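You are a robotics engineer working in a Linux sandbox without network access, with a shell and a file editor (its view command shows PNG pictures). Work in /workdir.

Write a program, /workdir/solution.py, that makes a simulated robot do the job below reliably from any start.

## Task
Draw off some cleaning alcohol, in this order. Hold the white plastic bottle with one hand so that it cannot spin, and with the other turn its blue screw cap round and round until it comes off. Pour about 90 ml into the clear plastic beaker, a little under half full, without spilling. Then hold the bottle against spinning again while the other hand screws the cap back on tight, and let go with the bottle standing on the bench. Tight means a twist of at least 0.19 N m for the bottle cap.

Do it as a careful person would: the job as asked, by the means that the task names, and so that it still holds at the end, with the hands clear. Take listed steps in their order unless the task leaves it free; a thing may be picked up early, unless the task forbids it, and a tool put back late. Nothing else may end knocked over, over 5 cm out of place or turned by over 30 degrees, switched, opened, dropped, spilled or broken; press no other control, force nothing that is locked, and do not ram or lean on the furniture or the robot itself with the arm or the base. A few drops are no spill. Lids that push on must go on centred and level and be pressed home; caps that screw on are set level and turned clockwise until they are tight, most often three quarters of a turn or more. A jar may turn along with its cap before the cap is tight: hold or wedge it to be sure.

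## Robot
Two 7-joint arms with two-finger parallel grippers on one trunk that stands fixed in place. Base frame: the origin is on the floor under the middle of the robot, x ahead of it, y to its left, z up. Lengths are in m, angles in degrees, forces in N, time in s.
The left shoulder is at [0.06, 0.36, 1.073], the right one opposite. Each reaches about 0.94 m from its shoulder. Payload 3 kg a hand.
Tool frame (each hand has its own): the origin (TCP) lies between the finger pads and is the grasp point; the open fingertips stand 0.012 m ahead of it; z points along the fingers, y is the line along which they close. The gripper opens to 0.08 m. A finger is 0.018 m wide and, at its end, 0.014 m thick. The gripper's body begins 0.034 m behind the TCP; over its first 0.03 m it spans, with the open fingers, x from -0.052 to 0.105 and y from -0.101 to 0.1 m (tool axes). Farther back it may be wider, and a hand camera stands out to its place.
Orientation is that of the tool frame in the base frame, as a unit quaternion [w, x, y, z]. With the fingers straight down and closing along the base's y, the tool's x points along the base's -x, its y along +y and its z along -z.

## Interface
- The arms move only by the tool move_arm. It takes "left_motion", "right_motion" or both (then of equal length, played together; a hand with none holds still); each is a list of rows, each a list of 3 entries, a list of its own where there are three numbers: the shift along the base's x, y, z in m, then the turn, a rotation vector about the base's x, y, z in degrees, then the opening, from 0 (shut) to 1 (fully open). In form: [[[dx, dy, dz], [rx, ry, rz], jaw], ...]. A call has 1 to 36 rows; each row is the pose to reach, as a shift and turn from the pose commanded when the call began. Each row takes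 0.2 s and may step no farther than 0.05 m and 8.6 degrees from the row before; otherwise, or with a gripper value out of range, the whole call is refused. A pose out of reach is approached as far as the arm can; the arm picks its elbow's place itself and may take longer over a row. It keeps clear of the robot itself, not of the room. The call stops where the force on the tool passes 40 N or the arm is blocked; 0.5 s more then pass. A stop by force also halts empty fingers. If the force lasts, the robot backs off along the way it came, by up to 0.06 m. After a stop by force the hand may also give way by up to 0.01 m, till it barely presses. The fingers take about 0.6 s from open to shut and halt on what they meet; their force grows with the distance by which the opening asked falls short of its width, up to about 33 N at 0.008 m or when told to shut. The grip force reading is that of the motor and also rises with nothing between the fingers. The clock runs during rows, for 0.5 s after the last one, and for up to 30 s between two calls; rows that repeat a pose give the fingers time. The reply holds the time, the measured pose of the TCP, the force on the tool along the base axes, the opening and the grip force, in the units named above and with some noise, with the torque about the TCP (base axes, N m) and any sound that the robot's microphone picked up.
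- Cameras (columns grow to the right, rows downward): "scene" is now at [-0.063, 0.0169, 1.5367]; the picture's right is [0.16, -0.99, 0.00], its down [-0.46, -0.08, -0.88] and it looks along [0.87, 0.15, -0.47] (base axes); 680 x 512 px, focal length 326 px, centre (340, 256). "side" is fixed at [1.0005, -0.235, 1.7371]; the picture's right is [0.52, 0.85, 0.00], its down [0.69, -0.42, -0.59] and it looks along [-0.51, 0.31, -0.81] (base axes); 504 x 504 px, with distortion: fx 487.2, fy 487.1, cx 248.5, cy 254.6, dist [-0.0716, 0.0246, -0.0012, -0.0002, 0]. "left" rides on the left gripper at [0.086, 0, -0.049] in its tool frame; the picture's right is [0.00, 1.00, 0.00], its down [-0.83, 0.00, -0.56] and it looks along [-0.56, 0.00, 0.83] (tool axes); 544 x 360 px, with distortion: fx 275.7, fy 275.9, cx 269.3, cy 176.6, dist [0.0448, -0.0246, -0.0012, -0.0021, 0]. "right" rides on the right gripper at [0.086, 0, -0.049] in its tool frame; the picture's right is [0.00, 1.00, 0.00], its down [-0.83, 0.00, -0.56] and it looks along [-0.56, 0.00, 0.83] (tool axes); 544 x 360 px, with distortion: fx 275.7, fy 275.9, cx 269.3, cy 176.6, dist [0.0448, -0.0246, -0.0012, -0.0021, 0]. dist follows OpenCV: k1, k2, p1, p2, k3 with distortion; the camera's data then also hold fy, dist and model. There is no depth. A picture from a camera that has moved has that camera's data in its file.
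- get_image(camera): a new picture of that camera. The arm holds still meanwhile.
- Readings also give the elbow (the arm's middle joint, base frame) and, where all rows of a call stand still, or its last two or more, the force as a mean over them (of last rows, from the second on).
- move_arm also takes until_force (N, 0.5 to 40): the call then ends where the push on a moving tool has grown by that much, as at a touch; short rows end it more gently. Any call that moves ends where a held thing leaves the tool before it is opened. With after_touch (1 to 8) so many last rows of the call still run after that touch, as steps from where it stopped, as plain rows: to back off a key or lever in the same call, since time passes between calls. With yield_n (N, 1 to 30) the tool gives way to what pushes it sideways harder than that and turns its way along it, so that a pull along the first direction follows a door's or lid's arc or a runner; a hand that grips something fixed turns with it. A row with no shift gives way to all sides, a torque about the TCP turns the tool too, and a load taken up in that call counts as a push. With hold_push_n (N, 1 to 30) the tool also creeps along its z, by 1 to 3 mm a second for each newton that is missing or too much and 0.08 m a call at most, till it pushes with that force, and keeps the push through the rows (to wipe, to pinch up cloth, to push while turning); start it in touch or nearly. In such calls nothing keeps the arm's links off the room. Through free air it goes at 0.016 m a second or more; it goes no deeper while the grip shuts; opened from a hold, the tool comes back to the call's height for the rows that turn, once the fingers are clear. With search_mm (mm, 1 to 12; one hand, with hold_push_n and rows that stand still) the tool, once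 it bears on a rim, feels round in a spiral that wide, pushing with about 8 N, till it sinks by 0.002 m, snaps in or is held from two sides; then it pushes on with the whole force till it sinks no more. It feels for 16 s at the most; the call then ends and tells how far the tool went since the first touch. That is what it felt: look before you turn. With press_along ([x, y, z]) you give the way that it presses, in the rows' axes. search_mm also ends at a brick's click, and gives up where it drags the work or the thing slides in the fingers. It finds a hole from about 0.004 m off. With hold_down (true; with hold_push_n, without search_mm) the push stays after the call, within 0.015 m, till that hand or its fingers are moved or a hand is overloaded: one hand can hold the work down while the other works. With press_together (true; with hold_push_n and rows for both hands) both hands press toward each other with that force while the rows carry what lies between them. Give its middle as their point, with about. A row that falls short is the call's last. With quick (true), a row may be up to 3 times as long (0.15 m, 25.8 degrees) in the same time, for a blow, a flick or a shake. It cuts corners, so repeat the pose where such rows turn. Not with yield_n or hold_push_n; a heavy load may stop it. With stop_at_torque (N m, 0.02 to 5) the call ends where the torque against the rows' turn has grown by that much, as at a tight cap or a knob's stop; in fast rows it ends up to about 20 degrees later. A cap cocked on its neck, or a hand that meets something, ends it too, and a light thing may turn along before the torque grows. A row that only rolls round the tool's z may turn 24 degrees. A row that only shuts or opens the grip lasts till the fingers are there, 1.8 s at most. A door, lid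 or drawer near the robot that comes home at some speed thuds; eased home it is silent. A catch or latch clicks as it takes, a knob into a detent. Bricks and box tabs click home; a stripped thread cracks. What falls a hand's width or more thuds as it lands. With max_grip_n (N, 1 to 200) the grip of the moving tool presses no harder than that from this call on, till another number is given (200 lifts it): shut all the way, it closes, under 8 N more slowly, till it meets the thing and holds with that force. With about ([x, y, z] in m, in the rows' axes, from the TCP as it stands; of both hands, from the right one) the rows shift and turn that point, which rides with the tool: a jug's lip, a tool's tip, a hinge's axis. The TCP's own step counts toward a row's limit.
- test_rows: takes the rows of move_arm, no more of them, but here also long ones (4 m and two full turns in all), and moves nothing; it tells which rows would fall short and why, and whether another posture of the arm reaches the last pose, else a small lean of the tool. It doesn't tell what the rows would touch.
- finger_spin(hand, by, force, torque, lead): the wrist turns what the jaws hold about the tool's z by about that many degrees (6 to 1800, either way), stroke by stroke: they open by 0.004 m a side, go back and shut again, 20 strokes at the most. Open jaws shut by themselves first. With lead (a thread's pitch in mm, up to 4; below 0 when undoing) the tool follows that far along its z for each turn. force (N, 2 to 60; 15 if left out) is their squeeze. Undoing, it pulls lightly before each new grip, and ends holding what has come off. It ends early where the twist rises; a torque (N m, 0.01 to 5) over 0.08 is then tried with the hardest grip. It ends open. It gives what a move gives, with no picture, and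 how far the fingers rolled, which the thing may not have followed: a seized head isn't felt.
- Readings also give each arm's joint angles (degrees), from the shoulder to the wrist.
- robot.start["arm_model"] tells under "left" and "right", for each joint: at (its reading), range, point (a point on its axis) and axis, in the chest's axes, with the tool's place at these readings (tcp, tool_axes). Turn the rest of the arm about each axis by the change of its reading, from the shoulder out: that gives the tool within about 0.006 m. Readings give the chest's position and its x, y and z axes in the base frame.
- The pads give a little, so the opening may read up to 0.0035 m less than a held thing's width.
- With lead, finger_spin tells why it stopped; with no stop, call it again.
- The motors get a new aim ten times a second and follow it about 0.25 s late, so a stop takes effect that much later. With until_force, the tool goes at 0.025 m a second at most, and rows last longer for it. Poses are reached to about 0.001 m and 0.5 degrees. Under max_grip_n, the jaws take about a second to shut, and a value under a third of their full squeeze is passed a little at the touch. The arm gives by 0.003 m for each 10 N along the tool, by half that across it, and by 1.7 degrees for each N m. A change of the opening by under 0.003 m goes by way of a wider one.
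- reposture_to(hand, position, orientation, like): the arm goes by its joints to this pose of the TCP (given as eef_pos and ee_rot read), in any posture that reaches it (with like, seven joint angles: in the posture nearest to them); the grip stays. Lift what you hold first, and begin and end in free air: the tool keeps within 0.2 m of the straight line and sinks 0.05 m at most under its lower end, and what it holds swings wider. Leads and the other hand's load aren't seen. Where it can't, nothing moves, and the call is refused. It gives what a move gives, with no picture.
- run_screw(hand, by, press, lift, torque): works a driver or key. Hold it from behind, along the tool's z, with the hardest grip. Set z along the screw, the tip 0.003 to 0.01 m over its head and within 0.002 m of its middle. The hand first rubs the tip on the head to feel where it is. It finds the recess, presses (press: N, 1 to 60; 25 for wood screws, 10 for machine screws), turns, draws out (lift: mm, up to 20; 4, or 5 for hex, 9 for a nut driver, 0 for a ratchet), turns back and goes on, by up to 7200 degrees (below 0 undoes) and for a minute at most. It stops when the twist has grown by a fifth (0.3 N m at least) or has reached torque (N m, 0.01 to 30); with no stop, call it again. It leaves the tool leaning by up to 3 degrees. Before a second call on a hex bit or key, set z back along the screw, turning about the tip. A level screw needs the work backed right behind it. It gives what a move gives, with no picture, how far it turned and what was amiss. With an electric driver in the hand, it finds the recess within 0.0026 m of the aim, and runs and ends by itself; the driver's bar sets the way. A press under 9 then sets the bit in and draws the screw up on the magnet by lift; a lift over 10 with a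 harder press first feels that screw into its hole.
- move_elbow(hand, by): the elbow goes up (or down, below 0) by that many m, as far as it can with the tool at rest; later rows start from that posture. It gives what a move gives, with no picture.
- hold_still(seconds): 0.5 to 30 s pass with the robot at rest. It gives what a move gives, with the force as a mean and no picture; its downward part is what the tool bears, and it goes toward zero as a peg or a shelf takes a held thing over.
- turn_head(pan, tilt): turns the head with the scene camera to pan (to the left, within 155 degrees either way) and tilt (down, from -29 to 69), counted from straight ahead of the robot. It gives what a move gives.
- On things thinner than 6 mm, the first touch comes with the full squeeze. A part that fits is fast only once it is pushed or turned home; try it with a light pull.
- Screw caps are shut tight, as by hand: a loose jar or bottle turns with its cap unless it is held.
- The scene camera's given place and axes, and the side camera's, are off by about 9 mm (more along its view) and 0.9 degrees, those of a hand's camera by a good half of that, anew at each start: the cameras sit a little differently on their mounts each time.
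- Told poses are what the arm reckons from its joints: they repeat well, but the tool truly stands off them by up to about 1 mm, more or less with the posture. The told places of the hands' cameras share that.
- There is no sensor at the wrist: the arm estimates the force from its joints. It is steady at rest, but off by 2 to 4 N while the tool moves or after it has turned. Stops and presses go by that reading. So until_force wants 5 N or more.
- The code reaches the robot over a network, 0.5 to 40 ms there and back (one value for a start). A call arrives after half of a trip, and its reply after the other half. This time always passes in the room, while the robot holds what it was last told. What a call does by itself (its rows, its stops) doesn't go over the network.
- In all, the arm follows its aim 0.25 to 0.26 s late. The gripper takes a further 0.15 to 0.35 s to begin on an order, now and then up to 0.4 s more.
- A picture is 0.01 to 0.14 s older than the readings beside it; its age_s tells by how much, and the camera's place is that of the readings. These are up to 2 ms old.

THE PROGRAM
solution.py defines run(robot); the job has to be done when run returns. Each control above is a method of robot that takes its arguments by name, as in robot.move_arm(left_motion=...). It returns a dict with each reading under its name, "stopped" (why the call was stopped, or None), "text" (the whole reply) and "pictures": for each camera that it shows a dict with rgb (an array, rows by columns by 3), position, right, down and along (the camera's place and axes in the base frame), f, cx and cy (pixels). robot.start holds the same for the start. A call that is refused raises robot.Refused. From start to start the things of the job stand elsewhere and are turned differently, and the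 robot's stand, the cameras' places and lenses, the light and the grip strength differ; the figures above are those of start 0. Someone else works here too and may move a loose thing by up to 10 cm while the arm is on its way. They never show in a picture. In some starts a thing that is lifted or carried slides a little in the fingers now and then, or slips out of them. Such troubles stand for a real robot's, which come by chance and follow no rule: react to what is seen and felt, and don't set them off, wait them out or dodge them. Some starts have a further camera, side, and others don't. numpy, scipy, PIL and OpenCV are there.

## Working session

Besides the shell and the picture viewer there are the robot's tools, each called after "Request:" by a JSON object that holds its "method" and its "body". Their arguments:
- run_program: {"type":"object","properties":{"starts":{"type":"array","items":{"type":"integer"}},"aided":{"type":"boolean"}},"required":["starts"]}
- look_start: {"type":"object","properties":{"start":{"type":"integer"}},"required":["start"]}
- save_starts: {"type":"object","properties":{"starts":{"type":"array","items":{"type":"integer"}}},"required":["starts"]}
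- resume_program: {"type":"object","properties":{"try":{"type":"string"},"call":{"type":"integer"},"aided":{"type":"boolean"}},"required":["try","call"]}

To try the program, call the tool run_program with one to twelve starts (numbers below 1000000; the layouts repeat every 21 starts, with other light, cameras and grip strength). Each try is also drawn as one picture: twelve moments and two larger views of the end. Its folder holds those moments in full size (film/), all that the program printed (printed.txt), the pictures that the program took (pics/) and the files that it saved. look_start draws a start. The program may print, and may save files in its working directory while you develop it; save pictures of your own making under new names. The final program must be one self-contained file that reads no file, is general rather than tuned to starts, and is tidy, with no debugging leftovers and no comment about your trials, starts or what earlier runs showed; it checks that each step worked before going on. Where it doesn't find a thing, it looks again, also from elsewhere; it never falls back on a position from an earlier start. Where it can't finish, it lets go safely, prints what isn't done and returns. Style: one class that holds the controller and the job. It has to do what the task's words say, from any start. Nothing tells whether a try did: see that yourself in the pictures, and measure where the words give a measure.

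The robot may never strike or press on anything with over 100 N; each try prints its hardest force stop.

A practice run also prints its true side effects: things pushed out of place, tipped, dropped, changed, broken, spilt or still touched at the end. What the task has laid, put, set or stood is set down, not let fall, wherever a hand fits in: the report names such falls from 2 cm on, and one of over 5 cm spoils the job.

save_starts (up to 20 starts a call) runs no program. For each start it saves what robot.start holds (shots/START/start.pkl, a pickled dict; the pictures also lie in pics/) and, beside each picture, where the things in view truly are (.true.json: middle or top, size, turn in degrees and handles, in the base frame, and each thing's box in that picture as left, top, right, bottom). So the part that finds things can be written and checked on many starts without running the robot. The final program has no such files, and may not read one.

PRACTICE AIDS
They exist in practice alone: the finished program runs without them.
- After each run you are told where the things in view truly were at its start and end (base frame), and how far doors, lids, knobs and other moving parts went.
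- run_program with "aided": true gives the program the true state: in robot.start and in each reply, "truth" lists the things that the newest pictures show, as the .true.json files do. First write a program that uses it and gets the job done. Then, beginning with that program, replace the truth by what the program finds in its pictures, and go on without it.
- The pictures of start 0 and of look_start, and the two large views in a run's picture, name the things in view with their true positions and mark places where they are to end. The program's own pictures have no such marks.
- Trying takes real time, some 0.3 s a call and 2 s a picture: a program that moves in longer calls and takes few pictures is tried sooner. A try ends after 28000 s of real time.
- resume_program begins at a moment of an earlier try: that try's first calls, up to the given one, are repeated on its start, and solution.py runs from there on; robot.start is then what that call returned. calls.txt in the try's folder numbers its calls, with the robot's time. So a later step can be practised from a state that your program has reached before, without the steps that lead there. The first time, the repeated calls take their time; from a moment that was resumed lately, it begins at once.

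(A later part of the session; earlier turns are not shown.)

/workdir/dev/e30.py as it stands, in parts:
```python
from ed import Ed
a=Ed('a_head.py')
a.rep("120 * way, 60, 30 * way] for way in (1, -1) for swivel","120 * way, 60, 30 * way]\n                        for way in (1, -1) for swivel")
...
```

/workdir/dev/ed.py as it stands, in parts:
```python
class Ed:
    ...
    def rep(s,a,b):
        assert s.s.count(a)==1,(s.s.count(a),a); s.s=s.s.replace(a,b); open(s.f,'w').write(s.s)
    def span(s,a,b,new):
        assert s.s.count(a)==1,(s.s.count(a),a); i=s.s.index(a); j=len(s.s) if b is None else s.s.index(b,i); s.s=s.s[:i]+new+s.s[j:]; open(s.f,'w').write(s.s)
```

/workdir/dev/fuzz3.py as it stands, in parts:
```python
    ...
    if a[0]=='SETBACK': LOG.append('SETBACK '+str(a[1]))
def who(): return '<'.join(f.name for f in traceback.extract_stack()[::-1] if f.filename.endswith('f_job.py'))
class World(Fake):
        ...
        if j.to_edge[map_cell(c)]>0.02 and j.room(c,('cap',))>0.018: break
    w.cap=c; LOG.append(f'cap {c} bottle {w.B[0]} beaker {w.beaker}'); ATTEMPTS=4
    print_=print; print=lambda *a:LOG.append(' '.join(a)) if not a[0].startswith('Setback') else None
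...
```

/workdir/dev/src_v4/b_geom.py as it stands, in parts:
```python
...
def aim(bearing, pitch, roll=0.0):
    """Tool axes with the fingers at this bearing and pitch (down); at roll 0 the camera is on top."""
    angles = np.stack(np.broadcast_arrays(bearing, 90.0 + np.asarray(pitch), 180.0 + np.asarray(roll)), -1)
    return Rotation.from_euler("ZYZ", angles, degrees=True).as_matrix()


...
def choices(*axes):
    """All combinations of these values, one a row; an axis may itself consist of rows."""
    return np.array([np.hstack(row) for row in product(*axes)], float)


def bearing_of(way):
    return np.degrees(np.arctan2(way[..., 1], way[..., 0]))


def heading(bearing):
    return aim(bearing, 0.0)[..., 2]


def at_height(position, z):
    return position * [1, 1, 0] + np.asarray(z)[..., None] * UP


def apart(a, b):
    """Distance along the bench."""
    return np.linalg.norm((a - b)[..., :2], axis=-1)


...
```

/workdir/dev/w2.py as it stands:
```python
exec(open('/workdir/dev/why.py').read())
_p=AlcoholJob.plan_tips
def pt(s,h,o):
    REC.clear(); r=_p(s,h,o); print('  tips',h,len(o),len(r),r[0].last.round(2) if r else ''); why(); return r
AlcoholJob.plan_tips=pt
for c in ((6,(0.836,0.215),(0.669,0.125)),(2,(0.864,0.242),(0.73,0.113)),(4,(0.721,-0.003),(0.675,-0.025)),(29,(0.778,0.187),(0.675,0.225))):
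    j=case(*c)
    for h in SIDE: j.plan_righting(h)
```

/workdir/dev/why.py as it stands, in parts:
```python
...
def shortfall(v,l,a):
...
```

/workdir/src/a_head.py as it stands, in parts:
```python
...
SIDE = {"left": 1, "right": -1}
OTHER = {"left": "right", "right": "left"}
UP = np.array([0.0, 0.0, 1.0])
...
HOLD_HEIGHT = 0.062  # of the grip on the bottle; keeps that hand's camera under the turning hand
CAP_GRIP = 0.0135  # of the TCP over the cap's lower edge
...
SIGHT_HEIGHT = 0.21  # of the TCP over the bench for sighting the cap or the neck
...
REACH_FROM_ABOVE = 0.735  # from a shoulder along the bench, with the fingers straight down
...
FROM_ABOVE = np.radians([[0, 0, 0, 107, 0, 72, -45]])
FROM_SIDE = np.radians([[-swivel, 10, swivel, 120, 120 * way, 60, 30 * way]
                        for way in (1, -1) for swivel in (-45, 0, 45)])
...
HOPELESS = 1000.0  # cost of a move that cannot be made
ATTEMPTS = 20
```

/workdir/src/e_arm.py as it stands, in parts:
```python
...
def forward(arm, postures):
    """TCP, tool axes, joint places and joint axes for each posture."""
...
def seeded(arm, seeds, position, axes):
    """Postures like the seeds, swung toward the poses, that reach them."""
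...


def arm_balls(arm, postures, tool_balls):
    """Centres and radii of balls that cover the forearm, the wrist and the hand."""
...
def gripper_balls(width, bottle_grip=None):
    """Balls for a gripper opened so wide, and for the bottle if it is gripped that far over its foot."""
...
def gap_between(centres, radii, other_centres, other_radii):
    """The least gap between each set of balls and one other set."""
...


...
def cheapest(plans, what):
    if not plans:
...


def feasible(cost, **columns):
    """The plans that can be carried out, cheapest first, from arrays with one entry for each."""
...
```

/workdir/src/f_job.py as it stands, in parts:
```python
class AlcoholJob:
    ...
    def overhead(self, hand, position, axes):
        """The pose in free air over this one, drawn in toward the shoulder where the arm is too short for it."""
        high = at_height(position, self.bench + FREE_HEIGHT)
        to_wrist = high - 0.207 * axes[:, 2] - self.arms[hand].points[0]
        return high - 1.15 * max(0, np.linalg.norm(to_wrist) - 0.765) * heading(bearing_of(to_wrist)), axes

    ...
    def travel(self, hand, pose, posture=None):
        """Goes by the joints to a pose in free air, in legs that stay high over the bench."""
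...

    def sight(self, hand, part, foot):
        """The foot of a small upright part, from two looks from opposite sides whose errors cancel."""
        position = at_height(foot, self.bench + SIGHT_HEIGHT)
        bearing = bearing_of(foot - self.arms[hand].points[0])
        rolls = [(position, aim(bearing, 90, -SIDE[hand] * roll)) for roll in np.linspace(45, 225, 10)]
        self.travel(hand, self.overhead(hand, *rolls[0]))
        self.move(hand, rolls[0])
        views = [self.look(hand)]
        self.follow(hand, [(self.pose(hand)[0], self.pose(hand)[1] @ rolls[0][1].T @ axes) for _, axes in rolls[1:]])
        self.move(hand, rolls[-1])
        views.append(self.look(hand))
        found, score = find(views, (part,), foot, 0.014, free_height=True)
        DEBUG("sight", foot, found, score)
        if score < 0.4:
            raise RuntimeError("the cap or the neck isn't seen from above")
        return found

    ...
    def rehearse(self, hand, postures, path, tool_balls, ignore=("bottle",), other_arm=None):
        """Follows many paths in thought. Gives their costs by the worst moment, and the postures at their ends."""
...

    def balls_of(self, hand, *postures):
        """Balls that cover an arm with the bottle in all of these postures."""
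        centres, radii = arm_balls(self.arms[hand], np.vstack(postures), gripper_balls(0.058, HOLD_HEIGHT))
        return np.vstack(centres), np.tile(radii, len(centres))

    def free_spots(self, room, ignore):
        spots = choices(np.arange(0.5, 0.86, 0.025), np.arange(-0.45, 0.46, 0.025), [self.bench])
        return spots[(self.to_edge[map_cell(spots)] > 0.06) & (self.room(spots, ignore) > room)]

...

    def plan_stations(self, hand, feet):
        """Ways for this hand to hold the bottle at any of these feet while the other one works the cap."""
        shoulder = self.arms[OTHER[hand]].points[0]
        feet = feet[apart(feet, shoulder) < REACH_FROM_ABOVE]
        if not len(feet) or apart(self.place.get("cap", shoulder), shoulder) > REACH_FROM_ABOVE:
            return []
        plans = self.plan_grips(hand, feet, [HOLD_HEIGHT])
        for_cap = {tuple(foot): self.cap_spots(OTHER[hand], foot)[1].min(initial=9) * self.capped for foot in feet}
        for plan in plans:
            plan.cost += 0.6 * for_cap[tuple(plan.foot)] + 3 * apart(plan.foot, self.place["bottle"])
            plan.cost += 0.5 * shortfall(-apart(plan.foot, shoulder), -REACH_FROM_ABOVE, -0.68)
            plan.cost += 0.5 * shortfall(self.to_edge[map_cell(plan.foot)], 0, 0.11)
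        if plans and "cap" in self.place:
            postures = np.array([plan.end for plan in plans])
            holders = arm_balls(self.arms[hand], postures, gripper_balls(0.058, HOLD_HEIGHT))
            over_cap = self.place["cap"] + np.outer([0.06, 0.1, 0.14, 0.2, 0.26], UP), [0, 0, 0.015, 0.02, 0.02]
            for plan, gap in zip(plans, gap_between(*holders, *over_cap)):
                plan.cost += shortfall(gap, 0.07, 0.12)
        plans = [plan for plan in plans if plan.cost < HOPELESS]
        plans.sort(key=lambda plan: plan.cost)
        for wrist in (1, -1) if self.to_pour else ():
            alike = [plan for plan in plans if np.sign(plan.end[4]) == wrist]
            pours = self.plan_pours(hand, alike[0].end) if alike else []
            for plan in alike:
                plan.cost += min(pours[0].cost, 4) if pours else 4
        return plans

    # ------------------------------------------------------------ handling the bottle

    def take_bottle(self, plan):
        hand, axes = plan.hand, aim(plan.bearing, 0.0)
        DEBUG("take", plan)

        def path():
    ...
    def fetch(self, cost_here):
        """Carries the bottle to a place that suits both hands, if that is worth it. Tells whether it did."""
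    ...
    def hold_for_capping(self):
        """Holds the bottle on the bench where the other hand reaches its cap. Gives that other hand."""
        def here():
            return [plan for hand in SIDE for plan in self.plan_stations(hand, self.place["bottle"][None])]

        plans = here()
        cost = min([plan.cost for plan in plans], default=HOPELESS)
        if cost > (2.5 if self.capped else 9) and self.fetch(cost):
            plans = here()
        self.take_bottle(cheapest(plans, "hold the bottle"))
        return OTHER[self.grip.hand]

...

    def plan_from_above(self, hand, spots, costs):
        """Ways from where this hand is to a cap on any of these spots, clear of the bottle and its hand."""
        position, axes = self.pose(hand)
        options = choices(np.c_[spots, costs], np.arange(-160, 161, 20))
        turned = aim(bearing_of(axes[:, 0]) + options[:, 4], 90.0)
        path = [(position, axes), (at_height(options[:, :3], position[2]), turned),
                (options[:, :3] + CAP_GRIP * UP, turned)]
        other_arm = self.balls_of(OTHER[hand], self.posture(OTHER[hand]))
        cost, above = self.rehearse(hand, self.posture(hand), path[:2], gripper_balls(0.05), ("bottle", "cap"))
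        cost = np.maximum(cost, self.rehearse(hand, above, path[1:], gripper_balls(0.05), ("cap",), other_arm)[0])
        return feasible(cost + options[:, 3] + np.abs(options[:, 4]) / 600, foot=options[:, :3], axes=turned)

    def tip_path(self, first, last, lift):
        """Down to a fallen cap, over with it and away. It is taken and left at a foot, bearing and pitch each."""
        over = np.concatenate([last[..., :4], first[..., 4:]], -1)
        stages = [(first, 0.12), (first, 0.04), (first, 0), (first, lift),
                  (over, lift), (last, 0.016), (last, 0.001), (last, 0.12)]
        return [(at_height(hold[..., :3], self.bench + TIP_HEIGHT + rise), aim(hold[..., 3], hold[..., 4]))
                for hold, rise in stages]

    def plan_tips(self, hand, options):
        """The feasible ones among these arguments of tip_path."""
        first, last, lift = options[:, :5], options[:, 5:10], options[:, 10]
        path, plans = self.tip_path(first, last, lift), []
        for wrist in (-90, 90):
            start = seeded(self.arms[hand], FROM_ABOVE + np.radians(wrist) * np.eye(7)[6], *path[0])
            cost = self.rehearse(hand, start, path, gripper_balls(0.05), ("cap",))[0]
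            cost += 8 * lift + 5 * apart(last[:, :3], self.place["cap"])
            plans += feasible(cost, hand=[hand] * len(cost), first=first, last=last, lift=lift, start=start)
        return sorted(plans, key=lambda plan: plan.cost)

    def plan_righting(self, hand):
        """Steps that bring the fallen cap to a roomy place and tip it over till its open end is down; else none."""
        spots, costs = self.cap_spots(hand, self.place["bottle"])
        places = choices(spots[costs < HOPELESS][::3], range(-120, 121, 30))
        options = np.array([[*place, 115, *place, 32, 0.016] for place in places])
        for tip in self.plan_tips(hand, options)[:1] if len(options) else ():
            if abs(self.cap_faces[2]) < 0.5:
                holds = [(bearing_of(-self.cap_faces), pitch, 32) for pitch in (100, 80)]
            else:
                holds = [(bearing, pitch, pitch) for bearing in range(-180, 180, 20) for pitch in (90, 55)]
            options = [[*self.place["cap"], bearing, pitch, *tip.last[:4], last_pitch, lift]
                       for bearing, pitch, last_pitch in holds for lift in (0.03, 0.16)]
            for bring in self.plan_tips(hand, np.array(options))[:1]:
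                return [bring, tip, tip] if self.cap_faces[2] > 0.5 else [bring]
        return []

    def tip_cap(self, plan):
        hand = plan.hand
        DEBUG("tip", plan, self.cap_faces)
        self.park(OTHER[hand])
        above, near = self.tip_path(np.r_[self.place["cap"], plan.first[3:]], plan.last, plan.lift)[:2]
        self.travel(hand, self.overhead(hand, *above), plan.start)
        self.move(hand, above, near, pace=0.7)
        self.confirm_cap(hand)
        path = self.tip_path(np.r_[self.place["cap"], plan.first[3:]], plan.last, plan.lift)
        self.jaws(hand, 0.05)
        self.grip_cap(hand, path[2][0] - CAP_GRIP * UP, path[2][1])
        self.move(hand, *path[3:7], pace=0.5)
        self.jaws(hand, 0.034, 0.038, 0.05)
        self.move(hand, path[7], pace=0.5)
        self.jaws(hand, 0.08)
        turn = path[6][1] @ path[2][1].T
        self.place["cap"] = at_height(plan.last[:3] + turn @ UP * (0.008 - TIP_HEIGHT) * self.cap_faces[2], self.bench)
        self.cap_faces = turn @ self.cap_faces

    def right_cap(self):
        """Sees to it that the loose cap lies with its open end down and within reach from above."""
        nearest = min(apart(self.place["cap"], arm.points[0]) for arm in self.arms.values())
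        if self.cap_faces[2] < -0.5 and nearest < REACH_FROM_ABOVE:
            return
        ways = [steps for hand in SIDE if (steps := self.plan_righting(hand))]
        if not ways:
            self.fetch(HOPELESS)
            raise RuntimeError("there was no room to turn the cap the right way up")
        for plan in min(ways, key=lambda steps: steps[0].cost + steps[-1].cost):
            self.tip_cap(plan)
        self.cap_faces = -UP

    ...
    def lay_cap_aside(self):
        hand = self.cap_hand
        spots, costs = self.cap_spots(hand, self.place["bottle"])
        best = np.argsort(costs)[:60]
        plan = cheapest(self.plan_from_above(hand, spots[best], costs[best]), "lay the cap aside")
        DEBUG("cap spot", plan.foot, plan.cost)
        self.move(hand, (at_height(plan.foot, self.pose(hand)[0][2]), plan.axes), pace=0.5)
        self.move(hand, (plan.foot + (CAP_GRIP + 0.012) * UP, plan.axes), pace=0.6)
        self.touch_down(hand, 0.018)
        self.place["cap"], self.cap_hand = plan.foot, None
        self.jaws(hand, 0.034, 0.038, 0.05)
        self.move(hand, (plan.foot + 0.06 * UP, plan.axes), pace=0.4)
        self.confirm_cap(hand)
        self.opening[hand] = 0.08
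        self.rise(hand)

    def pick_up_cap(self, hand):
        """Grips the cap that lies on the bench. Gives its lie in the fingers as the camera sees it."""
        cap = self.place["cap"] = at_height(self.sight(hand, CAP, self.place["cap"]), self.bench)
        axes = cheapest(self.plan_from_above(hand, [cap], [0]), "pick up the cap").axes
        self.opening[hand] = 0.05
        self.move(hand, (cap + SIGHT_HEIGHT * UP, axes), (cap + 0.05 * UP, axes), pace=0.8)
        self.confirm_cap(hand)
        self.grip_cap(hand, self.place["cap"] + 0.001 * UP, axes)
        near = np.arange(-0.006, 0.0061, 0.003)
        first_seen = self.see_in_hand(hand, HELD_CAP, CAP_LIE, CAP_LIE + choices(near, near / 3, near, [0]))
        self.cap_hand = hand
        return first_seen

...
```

```bash
cd /workdir && cp -r src dev/src_v5 && cat > dev/e34.py <<'E'
from ed import Ed
a=Ed('a_head.py')
a.rep("ATTEMPTS = 20","CAP_BLOCKED = 30.0  # cost of holding the bottle so that the other hand can't get at the loose cap\nATTEMPTS = 20")
f=Ed('f_job.py')
f.span("    def balls_of(","    def free_spots",'''    def balls_of(self, hand, *postures, gripper=(0.058, HOLD_HEIGHT)):
        """Balls that cover an arm in all of these postures, with the bottle unless told otherwise."""
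        centres, radii = arm_balls(self.arms[hand], np.vstack(postures), gripper_balls(*gripper))
        return np.vstack(centres), np.tile(radii, len(centres))

''')
f.rep('''    def plan_stations(self, hand, feet):''','''    def plan_from_above(self, hand, posture, spots, costs, holder=None):
        """Ways from this posture to a cap on any of these spots, clear of the other arm in the holder's posture."""
        position, axes = (part[0] for part in forward(self.arms[hand], posture)[:2])
        options = choices(np.c_[spots, costs], np.arange(-160, 161, 20))
        turned = aim(bearing_of(axes[:, 0]) + options[:, 4], 90.0)
        path = [(position, axes), (at_height(options[:, :3], position[2]), turned),
                (options[:, :3] + CAP_GRIP * UP, turned)]
        other_arm, ignore = None, ("bottle", "cap")
        if holder is not None:
            centres, radii = self.balls_of(OTHER[hand], holder)
            other_arm = centres, radii - 0.015  # an arm at rest may be passed more closely
        to_above, above = self.rehearse(hand, posture, path[:2], gripper_balls(0.05), ignore)
        down, end = self.rehearse(hand, above, path[1:], gripper_balls(0.05), ignore, other_arm)
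        return feasible(np.maximum(to_above, down) + options[:, 3] + np.abs(options[:, 4]) / 600,
                        foot=options[:, :3], axes=turned, start=above, end=end)

    def gaps_at_cap(self, hand, holders):
        """How clear this hand can keep, in picking up the cap, of the other arm in each of the holders' postures."""
        cap = self.place["cap"]
        position, axes = self.sighting_poses(hand, cap)[-1]
        posture = seeded(self.arms[hand], FROM_ABOVE + QUARTER_ROLL, position[None], axes)
        others = arm_balls(self.arms[OTHER[hand]], holders, gripper_balls(0.058, HOLD_HEIGHT))
        gaps = np.zeros(len(holders))
        for way in self.plan_from_above(hand, posture, [cap], [0]):
            own = self.balls_of(hand, np.linspace(way.start, way.end, 4), gripper=(0.05,))
            gaps = np.maximum(gaps, gap_between(*others, *own))
        return gaps

    def plan_stations(self, hand, feet):''')
f.rep('''        if not len(feet) or apart(self.place.get("cap", shoulder), shoulder) > REACH_FROM_ABOVE:''','''        if not len(feet):''')
f.span('''            postures = np.array([plan.end for plan in plans])''','''        plans = [plan for plan in plans if plan.cost < HOPELESS]''','''            for plan, gap in zip(plans, self.gaps_at_cap(OTHER[hand], np.array([plan.end for plan in plans]))):
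                crowding = 100 * max(0, 0.25 - apart(plan.foot, self.place["cap"]))
                plan.cost += min(shortfall(gap, 0.022, 0.06), CAP_BLOCKED + crowding)
''')
f.rep('''        return plans

    # ------------------------------------------------------------ handling the bottle''','''        return plans

    def station_here(self):
        """The best way to hold the bottle where it stands; a hopeless one if there is none."""
        plans = [plan for hand in SIDE for plan in self.plan_stations(hand, self.place["bottle"][None])]
        return min(plans, key=lambda plan: plan.cost, default=SimpleNamespace(cost=HOPELESS))

    # ------------------------------------------------------------ handling the bottle''')
f.span('''        def here():''','''        return OTHER[self.grip.hand]''','''        plan = self.station_here()
        if plan.cost > (2.5 if self.capped else 9) and self.fetch(plan.cost):
            plan = self.station_here()
        if plan.cost >= (HOPELESS if self.capped else CAP_BLOCKED):
            raise RuntimeError("found no way to hold the bottle with its cap in reach")
        self.take_bottle(plan)
''')
f.span('''    def plan_from_above(self, hand, spots, costs):''','''    def tip_path''','')
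f.rep('''        first, last, lift = options[:, :5]''','''        if not options:
            return []
        options = np.array(options)
        first, last, lift = options[:, :5]''')
f.rep('''        for wrist in (-90, 90):
            start = seeded(self.arms[hand], FROM_ABOVE + np.radians(wrist) * np.eye(7)[6], *path[0])''','''        for seed in (FROM_ABOVE - QUARTER_ROLL, FROM_ABOVE + QUARTER_ROLL):
            start = seeded(self.arms[hand], seed, *path[0])''')
a.rep("FROM_SIDE = ","QUARTER_ROLL = np.radians([0, 0, 0, 0, 0, 0, 90])\nFROM_SIDE = ")
f.span('''        places = choices(spots[costs''','''    def tip_cap''','''        spots = spots[np.argsort(costs)[:np.sum(costs < HOPELESS):3]]
        bearings, tips = range(-120, 121, 30), []
        if self.cap_faces[2] > 0.5:
            tips = self.plan_tips(hand, [[*place, 115, *place, 32, 0.016] for place in choices(spots, bearings)])[:1]
            spots = [tip.last[:3] for tip in tips]
        if abs(self.cap_faces[2]) < 0.5:
            holds = [(bearing_of(-self.cap_faces), pitch, bearing, 32) for pitch in (100, 80) for bearing in bearings]
        else:
            holds = [(bearing, pitch) * 2 for bearing in range(-180, 180, 20) for pitch in (90, 65, 45)]
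        brings = self.plan_tips(hand, [[*self.place["cap"], *hold[:2], *spot, *hold[2:], lift]
                                       for hold, spot, lift in product(holds, spots[:10], (0.03, 0.16))])
        return brings[:1] + 2 * tips if brings else []

''')
f.span('''        """Sees to it that the loose cap''','''            return
        ways =''','''        """Sees to it that the loose cap lies with its open end down, where it can be picked up."""
        if self.cap_faces[2] < -0.5 and not CAP_BLOCKED <= self.station_here().cost < HOPELESS:
''')
f.rep('''        plan = cheapest(self.plan_from_above(hand, spots[best], costs[best]), "lay the cap aside")''','''        plans = self.plan_from_above(hand, self.posture(hand), spots[best], costs[best], self.posture(OTHER[hand]))
        plan = cheapest(plans, "lay the cap aside")''')
f.rep('''        axes = cheapest(self.plan_from_above(hand, [cap], [0]), "pick up the cap").axes''','''        plans = self.plan_from_above(hand, self.posture(hand), [cap], [0], self.posture(OTHER[hand]))
        axes = cheapest(plans, "pick up the cap").axes''')
f.span('''    def sight(self''','''        self.travel(hand, self.overhead(hand, *rolls[0]))''','''    def sighting_poses(self, hand, foot):
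        """Half a turn of the hand above this place."""
        position = at_height(foot, self.bench + SIGHT_HEIGHT)
        bearing = bearing_of(foot - self.arms[hand].points[0])
        return [(position, aim(bearing, 90, -SIDE[hand] * roll)) for roll in np.linspace(45, 225, 10)]

    def sight(self, hand, part, foot):
        """The foot of a small upright part, from two looks from opposite sides whose errors cancel."""
        rolls = self.sighting_poses(hand, foot)
''')
E
cd dev && python e34.py && cd .. && (python dev/fuzz3.py $(seq 0 2 35) > dev/fuzz3a.txt 2>&1 & python dev/fuzz3.py $(seq 1 2 35) > dev/fuzz3b.txt 2>&1; wait); cat dev/fuzz3[ab].txt | cut -c1-170
```

```text
seed 0 start0 ml 90 faults 0 0 ok
seed 2 start11 ml 90 faults 0 0 ok
seed 4 start16 ml 90 faults 0 1 ok
seed 6 start29 ml 90 faults 0 0 ok
seed 8 start4 ml 90 faults 0 0 ok
seed 10 start7 ml 90 faults 0 0 ok
seed 12 start0 ml 90 faults 0 0 ok
seed 14 start11 ml 90 faults 0 1 ok
seed 16 start16 ml 90 faults 0 1 ok
seed 18 start29 ml 90 faults 0 0 ok
seed 20 start4 ml 90 faults 0 1 ok
seed 22 start7 ml 90 faults 0 0 ok
seed 24 start0 ml 90 faults 0 0 ok
seed 26 start11 ml 90 faults 0 0 ok
seed 28 start16 ml 90 faults 0 1 ok
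seed 30 start29 ml 90 faults 0 0 ok
seed 32 start4 ml 90 faults 0 BAD
   cap [ 0.716 -0.051  0.901] bottle [ 0.675 -0.025  0.901] beaker [0.957 0.177 0.901]
   SETBACK there was no room to turn the cap the right way up
   SETBACK found no way to hold the bottle with its cap in reach
   Not done: screwing the cap back on tight
seed 34 start7 ml 90 faults 0 0 ok
seed 1 start1 ml 90 faults 0 0 ok
seed 3 start12 ml 90 faults 0 1 ok
seed 5 start2 ml 90 faults 0 0 ok
seed 7 start3 ml 90 faults 0 0 ok
seed 9 start6 ml 90 faults 0 0 ok
seed 11 start8 ml 90 faults 0 1 ok
seed 13 start1 ml 90 faults 0 1 ok
seed 15 start12 ml 90 faults 0 1 ok
seed 17 start2 ml 90 faults 0 BAD
   cap [0.864 0.242 0.902] bottle [0.73  0.113 0.902] beaker [ 0.879 -0.09   0.902]
   SETBACK there was no room to turn the cap the right way up
   Not done: screwing the cap back on tight
seed 19 start3 ml 90 faults 0 0 ok
seed 21 start6 ml 90 faults 0 BAD
   cap [0.705 0.045 0.902] bottle [0.669 0.125 0.902] beaker [0.765 0.079 0.902]
   SETBACK the right arm didn't reach its posture
   Not done: screwing the cap back on tight
seed 23 start8 ml 90 faults 0 2 ok
seed 25 start1 ml 90 faults 0 0 ok
seed 27 start12 ml 90 faults 0 0 ok
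seed 29 start2 ml 90 faults 0 0 ok
seed 31 start3 ml 90 faults 0 0 ok
seed 33 start6 ml 90 faults 0 0 ok
seed 35 start8 ml 90 faults 0 1 ok
```

```bash
cd /workdir && cat > dev/e35.py <<'E'
from ed import Ed
f=Ed('f_job.py')
f.rep('''        to_wrist = high - 0.207 * axes[:, 2] - self.arms[hand].points[0]
        return high - 1.15 * max(0, np.linalg.norm(to_wrist) - 0.765) * heading(bearing_of(to_wrist)), axes''','''        to_wrist = high - 0.207 * axes[..., 2] - self.arms[hand].points[0]
        too_far = np.maximum(0, np.linalg.norm(to_wrist, axis=-1, keepdims=True) - 0.765)
        return high - 1.15 * too_far * heading(bearing_of(to_wrist)), axes''')
f.rep('''        path, plans = self.tip_path(first, last, lift), []
''','''        path, plans = self.tip_path(first, last, lift), []
        path = [self.overhead(hand, *path[0]), *path, self.overhead(hand, *path[-1])]
''')
E
cd dev && python e35.py && cd .. && sed -i 's/^for c in .*/for c in ((2,(0.864,0.242),(0.73,0.113)),(2,(0.864,0.242),(0.65,-0.02)),(6,(0.705,0.045),(0.669,0.125))):/' dev/w2.py && python dev/w2.py | cut -c1-330; ARG=1; sed 's/ATTEMPTS=4/ATTEMPTS=6/; s/^def who/_D=DEBUG\ndef DEBUG(*a):\n    _D(*a)\n    if a[0] in ("take","fetch","tip","SETBACK"): sys.stderr.write(" ".join(str(fmt(x)) for x in a)+"\\n")\ndef who/' dev/fuzz3.py > dev/fuzz4.py; python dev/fuzz4.py 32 23 2>&1 | cut -c1-200
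```

```text
2 {'bottle': array([0.73 , 0.113, 0.902]), 'beaker': array([ 0.879, -0.09 ,  0.902]), 'cap': array([0.864, 0.242, 0.902])}
  tips left 1080 0 
    {((4, 20), (1080,)): '829', ((-0.709, -0.67), (1080,)): '810', ((-35, -15), (1080,)): '8', ((-0.03, 0.08), (1080,)): '559', ((0.08, 0.22), (1080,)): '115', ((0.005, 0.012), (1080,)): '495', ((0.012, 0.035), (1080,)): '430', ((0.004, 0.03), (1080,)): '1025'}
  tips right 1080 0 
    {((4, 20), (1080,)): '807', ((-0.709, -0.67), (1080,)): '1080', ((0.27, 0.35), (1080,)): '1', ((-35, -15), (1080,)): '16', ((-0.03, 0.08), (1080,)): '650', ((0.08, 0.22), (1080,)): '174', ((0.005, 0.012), (1080,)): '628', ((0.012, 0.035), (1080,)): '570', ((0.004, 0.03), (1080,)): '1080'}
2 {'bottle': array([ 0.65 , -0.02 ,  0.902]), 'beaker': array([ 0.879, -0.09 ,  0.902]), 'cap': array([0.864, 0.242, 0.902])}
  tips left 1080 0 
    {((4, 20), (1080,)): '839', ((-0.709, -0.67), (1080,)): '810', ((-35, -15), (1080,)): '1', ((-0.03, 0.08), (1080,)): '553', ((0.08, 0.22), (1080,)): '146', ((0.005, 0.012), (1080,)): '501', ((0.012, 0.035), (1080,)): '414', ((0.004, 0.03), (1080,)): '960'}
  tips right 756 0 
    {((4, 20), (756,)): '577', ((-0.709, -0.67), (756,)): '756', ((-35, -15), (756,)): '19', ((-0.03, 0.08), (756,)): '469', ((0.08, 0.22), (756,)): '83', ((0.005, 0.012), (756,)): '447', ((0.012, 0.035), (756,)): '402', ((0.004, 0.03), (756,)): '694'}
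6 {'bottle': array([0.669, 0.125, 0.902]), 'beaker': array([0.765, 0.079, 0.902]), 'cap': array([0.705, 0.045, 0.902])}
  tips left 1080 42 [ 0.68  0.33  0.9  60.   45.  ]
    {((4, 20), (1080,)): '640', ((-0.709, -0.67), (1080,)): '275', ((-35, -15), (1080,)): '1', ((-0.03, 0.08), (1080,)): '220', ((0.08, 0.22), (1080,)): '109', ((0.005, 0.012), (1080,)): '155', ((0.012, 0.035), (1080,)): '92', ((0.004, 0.03), (1080,)): '1057'}
  tips right 1080 20 [ 0.7  -0.02  0.9  80.   45.  ]
    {((4, 20), (1080,)): '722', ((-0.709, -0.67), (1080,)): '411', ((-0.03, 0.08), (1080,)): '259', ((0.08, 0.22), (1080,)): '151', ((0.005, 0.012), (1080,)): '213', ((0.012, 0.035), (1080,)): '150', ((0.004, 0.03), (1080,)): '1000'}
fetch 1000.0 5.83 cost=0.27 foot=[ 0.68 -0.02  0.9 ] bearing=-68.0 lift=0.018
take cost=1.52 hand=left foot=[0.76 0.06 0.9 ] bearing=-68.0 height=0.078 end=[13, 39, -1, 97, 117, 67, 39]
take cost=3.66 hand=left foot=[ 0.68 -0.02  0.9 ] bearing=-2.0 height=0.062 end=[39, 31, 1, 111, -136, 62, -25]
fetch 1000.0 34.58 cost=1.95 foot=[0.68 0.2  0.9 ] bearing=-92.0 lift=0.018
take cost=1.52 hand=left foot=[ 0.67 -0.02  0.9 ] bearing=-92.0 height=0.078 end=[18, 39, -1, 97, 102, 80, 43]
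SETBACK there was no room to turn the cap the right way up
tip cost=0.36 hand=right first=[  1.  -0.   1. -40.  65.] last=[  1.  -0.   1. -40.  65.] lift=0.03 [-0. -0. -1.]
SETBACK found no way to hold the bottle with its cap in reach
tip cost=0.39 hand=right first=[  1.  -0.   1. -20.  65.] last=[  1.  -0.   1. -20.  65.] lift=0.03 [-0. -0. -1.]
SETBACK found no way to hold the bottle with its cap in reach
tip cost=0.37 hand=right first=[  1.  -0.   1. -40.  45.] last=[  1.  -0.   1. -40.  45.] lift=0.03 [-0. -0. -1.]
SETBACK found no way to hold the bottle with its cap in reach
tip cost=0.34 hand=right first=[  1.  -0.   1. -20.  65.] last=[  1.  -0.   1. -20.  65.] lift=0.03 [-0. -0. -1.]
SETBACK found no way to hold the bottle with its cap in reach
tip cost=0.36 hand=right first=[  1.  -0.   1. -20.  65.] last=[  1.  -0.   1. -20.  65.] lift=0.03 [-0. -0. -1.]
SETBACK found no way to hold the bottle with its cap in reach
seed 32 start4 ml 90 faults 0 BAD
   cap [ 0.716 -0.051  0.901] bottle [ 0.675 -0.025  0.901] beaker [0.957 0.177 0.901]
   SETBACK there was no room to turn the cap the right way up
   SETBACK found no way to hold the bottle with its cap in reach
   Not done: screwing the cap back on tight
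fetch 1000.0 5.21 cost=0.6 foot=[0.68 0.23 0.9 ] bearing=-58.0 lift=0.018
take cost=0.91 hand=left foot=[0.86 0.18 0.9 ] bearing=-58.0 height=0.062 end=[4, 49, -1, 83, 116, 64, 43]
take cost=3.14 hand=right foot=[0.68 0.23 0.9 ] bearing=14.0 height=0.062 end=[23, 57, 36, 81, -149, 63, -49]
tip cost=1.32 hand=right first=[ 1.  0.  1. 20. 45.] last=[ 1.  0.  1. 20. 45.] lift=0.03 [-0. -0. -1.]
take cost=1.59 hand=right foot=[0.67 0.22 0.9 ] bearing=-1.0 height=0.062 end=[52, 55, 1, 71, -114, 62, -48]
SETBACK found no way to pick up the cap
take cost=1.74 hand=right foot=[0.67 0.22 0.9 ] bearing=-1.0 height=0.062 end=[52, 55, 1, 71, -114, 62, -48]
SETBACK found no way to pick up the cap
take cost=1.96 hand=right foot=[0.67 0.22 0.9 ] bearing=-16.0 height=0.062 end=[38, 70, 34, 57, -128, 87, -63]
seed 23 start8 ml 90 faults 0 2 ok
```

```bash
cd /workdir && cat > dev/e36.py <<'E'
from ed import Ed
f=Ed('f_job.py')
f.span('''        ways = [steps for hand in SIDE if''','''            self.tip_cap(plan)''','''        foot = self.place["bottle"][None]
        for hand in sorted(SIDE, key=lambda hand: -len(self.plan_stations(OTHER[hand], foot))):
            if steps := self.plan_righting(hand):
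                break
        else:
            self.fetch(HOPELESS)
            raise RuntimeError("there was no room to get at the fallen cap")
        for plan in steps:
''')
f.rep("shortfall(gap, 0.022, 0.06)","shortfall(gap, 0.026, 0.06)")
E
cd dev && python e36.py && cd .. && (python dev/fuzz3.py 32 $(seq 36 2 64) > dev/fuzz3a.txt 2>&1 & python dev/fuzz3.py 21 23 $(seq 37 2 63) > dev/fuzz3b.txt 2>&1; wait); cat dev/fuzz3[ab].txt | cut -c1-170 | sed 's/ml 90 faults 0//' | tr '\n' ';'
```

```text
seed 32 start4  1 ok;seed 36 start0  0 ok;seed 38 start11  0 ok;seed 40 start16  0 ok;seed 42 start29  1 ok;seed 44 start4  0 ok;seed 46 start7  0 ok;seed 48 start0  0 ok;seed 50 start11  1 ok;seed 52 start16  0 ok;seed 54 start29  0 ok;seed 56 start4  0 ok;seed 58 start7  1 ok;seed 60 start0  0 ok;seed 62 start11  0 ok;seed 64 start16  0 ok;seed 21 start6  0 ok;seed 23 start8  0 ok;seed 37 start1  0 ok;seed 39 start12  1 ok;seed 41 start2  0 ok;seed 43 start3  1 ok;seed 45 start6  1 ok;seed 47 start8  0 ok;seed 49 start1  0 ok;seed 51 start12  0 ok;seed 53 start2  1 ok;seed 55 start3  0 ok;seed 57 start6  1 ok;seed 59 start8  0 ok;seed 61 start1  0 ok;seed 63 start12  1 ok;
```

```bash
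cd /workdir && cat dev/build.sh && ls && ls src dev && wc -l src/*
```

```text
#!/bin/bash
cd /workdir
if [ "$1" = final ]; then cat src/[a-z]_*.py | grep -v '^ *DEBUG(' > solution.py; else cat src/[a-y]_*.py dev/dbg.py $1 > solution.py; fi
python -c "import ast;ast.parse(open('solution.py').read())"; wc -l solution.py
dev
pics
runs
shots
solution.py
src
start0
dev:
base.py
build.sh
cal_030_start159.pkl
cal_030_start166.pkl
dbg.py
e1.py
e10.py
e11.py
e2.py
e3.py
e30.py
e31.py
e32.py
e33.py
e34.py
e35.py
e36.py
e4.py
e5.py
e6.py
e7.py
e8.py
e9.py
ed.py
fake.py
fitik.py
fuzz.py
fuzz1.txt
fuzz2.py
fuzz3.py
fuzz3.txt
fuzz3a.txt
fuzz3b.txt
fuzz4.py
fz.pkl
lg.sh
lv.py
m0.png
m1.png
mkcal.py
mont.py
o1.txt
o2.txt
off.py
p.py
p1.py
p2.py
pbase.py
src_v1
src_v2
src_v3
src_v4
src_v5
stick.py
summ.py
t.py
t1.py
t2.py
t3.py
t4.py
t5.py
t6.py
t7.py
t8.py
t9.py
unused.py
v.png
w1.py
w2.py
why.py
x1.py
x2.py
x3.py
x4.py
x5.py
x6.py

src:
a_head.py
b_geom.py
c_vision.py
d_fit.py
e_arm.py
f_job.py
z_run.py
   77 src/a_head.py
   49 src/b_geom.py
  141 src/c_vision.py
  208 src/d_fit.py
  118 src/e_arm.py
  914 src/f_job.py
    4 src/z_run.py
 1511 total
```

```bash
cd /workdir && cat src/a_head.py && cat src/e_arm.py
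```

```text
"""Draw off 90 ml of cleaning alcohol: uncap the bottle, pour into the beaker, cap it again."""
from contextlib import suppress
from itertools import combinations, product
from types import SimpleNamespace

import cv2
import numpy as np
from scipy import ndimage, optimize
from scipy.spatial.transform import Rotation

SIDE = {"left": 1, "right": -1}
OTHER = {"left": "right", "right": "left"}
UP = np.array([0.0, 0.0, 1.0])
AREA = ((0.42, 1.16), (-0.56, 0.56))  # x and y ranges of the bench that the arms can work on
USUAL_BENCH = 0.9  # height assumed until it is measured
CELL = 0.005  # mesh of the bench map
FLAT, TALL = 0.024, 0.10  # heights allowed for the other things on the bench
CAMERA = np.array([0.086, 0.0, -0.049])  # place of a hand's camera in its tool frame
CAMERA_LEAN = 34.2  # degrees between its view and the fingers

# The things are solids of revolution. Each part is a convex profile of (radius, height)
# pairs, with the colour measure in which it stands out; with "log", any change of colour counts.
BODY = ("white", [(0, 0), (0.025, 0), (0.029, 0.005), (0.029, 0.099), (0.0275, 0.105), (0.0135, 0.1265)])
RING = ("blue", [(0, 0.129), (0.0157, 0.129), (0.016, 0.1297), (0.0158, 0.1306)])
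CAP = ("blue", [(0, 0), (0.016, 0), (0.016, 0.015), (0.015, 0.016), (0, 0.016)])
CAP_SEAT = 0.1347  # height of the shut cap's lower edge
CAP_ON = ("blue", [(r, h + CAP_SEAT) for r, h in CAP[1]])
BEAKER = ("haze", [(0, 0), (0.030, 0), (0.031, 0.080), (0, 0.080)])
# What a hand's camera sees of the thing that it holds, against any background.
NECK = ("log", [(0, 0.131), (0.0133, 0.131), (0.0133, 0.1465)])
RING_TIPS = ("blue", [(0.0157, 0.129), (0.016, 0.1297), (0.0159, 0.1306), (0.015, 0.131)])
CAP_TOP = ("log", [(0, 0.1502), (0.0155, 0.1502), (0.0155, 0.1503), (0, 0.1503)])
HELD_BOTTLE = (("log", BODY[1]), RING, RING_TIPS)
HELD_CAP = (("log", CAP_ON[1]), CAP_ON, CAP_TOP)
BOTTLE_HEIGHT, RING_HEIGHT = 0.148, 0.130
BEAKER_BORE, BEAKER_FLOOR, ML_PER_METRE = 0.029, 0.0132, 2790
THINGS = {"bottle": SimpleNamespace(part=BODY, radius=0.029, height=0.152, least_score=0.2),
          "beaker": SimpleNamespace(part=BEAKER, radius=0.033, height=0.081, least_score=0.2),
          "cap": SimpleNamespace(part=CAP, radius=0.017, height=0.017, least_score=0.2)}
THREAD_PITCH_MM = 3.0
WANTED_ML = 90.0
ML_PER_DEGREE = 9.7  # what leaves the bottle as it is tilted further
TIGHT_NM = 0.30

HOLD_HEIGHT = 0.062  # of the grip on the bottle; keeps that hand's camera under the turning hand
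CAP_GRIP = 0.0135  # of the TCP over the cap's lower edge
CAP_LIE = np.array([0, 0, CAP_GRIP + CAP_SEAT - RING_HEIGHT, -np.pi / 2])  # of a bottle thought under the held cap
POUR_HEIGHT = 0.121  # of the TCP over the bench while pouring
SIGHT_HEIGHT = 0.21  # of the TCP over the bench for sighting the cap or the neck
CAP_CARRY = 0.178  # of the TCP over the bench with the loose cap
TIP_HEIGHT = 0.018  # of the TCP over the bench for tipping a fallen cap over
REACH_FROM_ABOVE = 0.735  # from a shoulder along the bench, with the fingers straight down
FREE_HEIGHT = 0.28  # over the bench, from where an arm may change its posture
LIFTS = (0.018, 0.042, 0.105)  # heights at which the bottle may be carried
STAND_OFF = 0.085  # of the TCP from the bottle before it goes in

# Balls (x, y, z, radius in the tool frame) that stand for the gripper's body, its camera and the last link.
HAND_BALLS = np.array(
    [(0, y, -0.060, 0.026) for y in (-0.075, -0.045, -0.015, 0.015, 0.045, 0.075)]
    + [(0, y, -0.082, 0.030) for y in (-0.072, -0.035, 0.035, 0.072)]
    + [(0, y, -0.050, 0.016) for y in (-0.087, 0.087)]
    + [(0, y, -0.128, 0.030) for y in (-0.06, 0.06)]
    + [(0.093, 0, -0.060, 0.025), (0.052, 0, -0.070, 0.016), (-0.030, 0, -0.080, 0.024)]
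    + [(0, 0, z, 0.048) for z in (-0.125, -0.165, -0.205, -0.245)])
# Postures (degrees) from which poses are solved: hand from above, and from the side with either wrist.
FROM_ABOVE = np.radians([[0, 0, 0, 107, 0, 72, -45]])
QUARTER_ROLL = np.radians([0, 0, 0, 0, 0, 0, 90])
FROM_SIDE = np.radians([[-swivel, 10, swivel, 120, 120 * way, 60, 30 * way]
                        for way in (1, -1) for swivel in (-45, 0, 45)])
# Poses of the left hand for looking over the bench (x, y, z, bearing, pitch, roll); the right one mirrors them.
SURVEY = [(0.52, 0.22, 1.22, -15, 88, -180), (0.62, 0.16, 1.21, -25, 80, -140), (0.72, 0.21, 1.20, -5, 75, -80),
          (0.80, 0.28, 1.20, 0, 48, -20), (0.74, 0.15, 1.20, -15, 50, 0)]
SURVEY_SHIFTS = np.array([(0, 0, 0), (-0.04, 0.04, 0.03), (-0.03, -0.04, 0.05)])  # for looking again from elsewhere
PARK = (0.42, 0.40, 1.25, 0, 90, -150)
HOPELESS = 1000.0  # cost of a move that cannot be made
CAP_BLOCKED = 30.0  # cost of holding the bottle so that the other hand can't get at the loose cap
ATTEMPTS = 20


# ---------------------------------------------------------------- arms

def make_arm(start, hand):
    model = start["arm_model"][hand]
    chest, frame = np.array(start["chest position"]), np.array(start["chest axes"])
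    return SimpleNamespace(side=SIDE[hand], zero=np.radians(model["at"]), limits=np.radians(model["range"]).T,
                           points=chest + model["point"] @ frame, hinges=unit(model["axis"] @ frame),
                           tcp=chest + model["tcp"] @ frame,
                           axes=Rotation.from_matrix((model["tool_axes"] @ frame).T).as_matrix())


def forward(arm, postures):
    """TCP, tool axes, joint places and joint axes for each posture."""
    turn, shift = np.tile(np.eye(3), (len(postures), 1, 1)), np.zeros((len(postures), 3))
    points, hinges = [], []
    for point, hinge, angle in zip(arm.points, arm.hinges, (postures - arm.zero).T[..., None, None]):
        points.append(turn @ point + shift)
        hinges.append(turn @ hinge)
        skew = np.cross(np.eye(3), hinge)
        turn = turn @ (np.eye(3) + np.sin(angle) * skew + (1 - np.cos(angle)) * (skew @ skew))
        shift = points[-1] - turn @ point
    return turn @ arm.tcp + shift, turn @ arm.axes, np.stack(points, 1), np.stack(hinges, 1)


def solve(arm, postures, position, axes, rounds):
    """Postures near the given ones that reach the poses, by damped least squares."""
    for _ in range(rounds):
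        tcp, now, points, hinges = forward(arm, postures)
        error = np.concatenate([position - tcp, 0.15 * np.cross(now, axes, axis=-2).sum(-1)], 1)
        rates = np.concatenate([np.cross(hinges, tcp[:, None] - points), 0.3 * hinges], 2)
        step = (rates @ np.linalg.solve(rates.swapaxes(1, 2) @ rates + 1e-4 * np.eye(6), error[..., None]))[..., 0]
        postures = np.clip(postures + step / np.maximum(1, np.abs(step).max(1, keepdims=True) / 0.35), *arm.limits)
    return postures


def seeded(arm, seeds, position, axes):
    """Postures like the seeds, swung toward the poses, that reach them."""
    postures = np.array(np.broadcast_to(seeds, (len(position), 7)))
    postures[:, 0] -= arm.side * np.radians(bearing_of(position - arm.points[0]))
    return solve(arm, postures, position, axes, 25)


def arm_balls(arm, postures, tool_balls):
    """Centres and radii of balls that cover the forearm, the wrist and the hand."""
    tcp, axes, points, hinges = forward(arm, postures)
    elbow, wrist, lobe = points[:, 3], points[:, 5], -arm.side * hinges[:, 5]
    back = hinges[:, 4] * np.sign(np.sum(hinges[:, 4] * (elbow - wrist), 1, keepdims=True))
    links = [(wrist, 0.055), ((wrist + tcp - 0.207 * axes[..., 2]) / 2, 0.052), (wrist + 0.075 * lobe, 0.055),
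             (wrist + 0.07 * lobe + 0.09 * back, 0.05), (wrist + 0.04 * lobe + 0.17 * back, 0.06),
             (wrist + 0.26 * back, 0.065), (elbow, 0.10)]
    on_tool = tcp[:, None] + tool_balls[:, :3] @ axes.swapaxes(1, 2)
    centres = np.concatenate([on_tool, np.stack([c for c, _ in links], 1)], 1)
    return centres, np.r_[tool_balls[:, 3], [r for _, r in links]]


def gripper_balls(width, bottle_grip=None):
    """Balls for a gripper opened so wide, and for the bottle if it is gripped that far over its foot."""
    balls = [(0, side * (width / 2 + out), z, r)
             for side in (-1, 1) for out, z, r in ((0.008, 0, 0.011), (0.012, -0.02, 0.015))]
    if bottle_grip is not None:
        balls += [(h - bottle_grip, 0, 0, r)
                  for h, r in ((0.029, 0.029), (0.055, 0.029), (0.08, 0.029), (0.098, 0.029), (0.134, 0.016))]
        balls += [(0.01 - bottle_grip, 0.019 * np.cos(a), 0.019 * np.sin(a), 0.01) for a in np.arange(6) * np.pi / 3]
    return np.concatenate([balls, HAND_BALLS])


def gap_between(centres, radii, other_centres, other_radii):
    """The least gap between each set of balls and one other set."""
    return np.min([(np.linalg.norm(centres - centre, axis=-1) - radii).min(1) - radius
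                   for centre, radius in zip(other_centres, other_radii)], 0)


def between(start, end, share):
    """The pose that share of the way from one pose to another."""
    turn = Rotation.from_rotvec(turn_between(start[1], end[1]) * share).as_matrix()
    return start[0] + (end[0] - start[0]) * share, turn @ start[1]


def strides(start, end, metres, degrees):
    """How many steps of at most this size lead from one pose to another."""
    far = np.linalg.norm(end[0] - start[0], axis=-1).max() / metres
    turn = np.degrees(np.linalg.norm(turn_between(start[1], end[1]), axis=-1).max()) / degrees
    return max(1, int(np.ceil(max(far, turn))))


def shortfall(value, least, ample):
    """Cost of a margin: none where it is ample, 1 at the least that will do, and prohibitive under that."""
    return np.clip((ample - value) / (ample - least), 0, 3) ** 2 + HOPELESS * (value < least)


def on_bottle(lie, height):
    """A held bottle's axis at this height, from its lie: the ring's place in the tool frame and its lean."""
    lean = lie[..., 3]
    return lie[..., :3] + (height - RING_HEIGHT) * np.stack([np.cos(lean), 0 * lean, np.sin(lean)], -1)


def upright_lie(grip_height):
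    return np.array([RING_HEIGHT - grip_height, 0, 0, 0])


def stance(pose, lie):
    """Foot and axis, in the base frame, of a bottle with this lie in a hand at this pose."""
    foot = on_bottle(lie, 0.0)
    return pose[0] + foot @ pose[1].T, (on_bottle(lie, 1.0) - foot) @ pose[1].T


def cheapest(plans, what):
    if not plans:
        raise RuntimeError(f"found no way to {what}")
    return min(plans, key=lambda plan: plan.cost)


def feasible(cost, **columns):
    """The plans that can be carried out, cheapest first, from arrays with one entry for each."""
    return [SimpleNamespace(cost=cost[k], **{name: column[k] for name, column in columns.items()})
            for k in np.argsort(cost) if cost[k] < HOPELESS]
```

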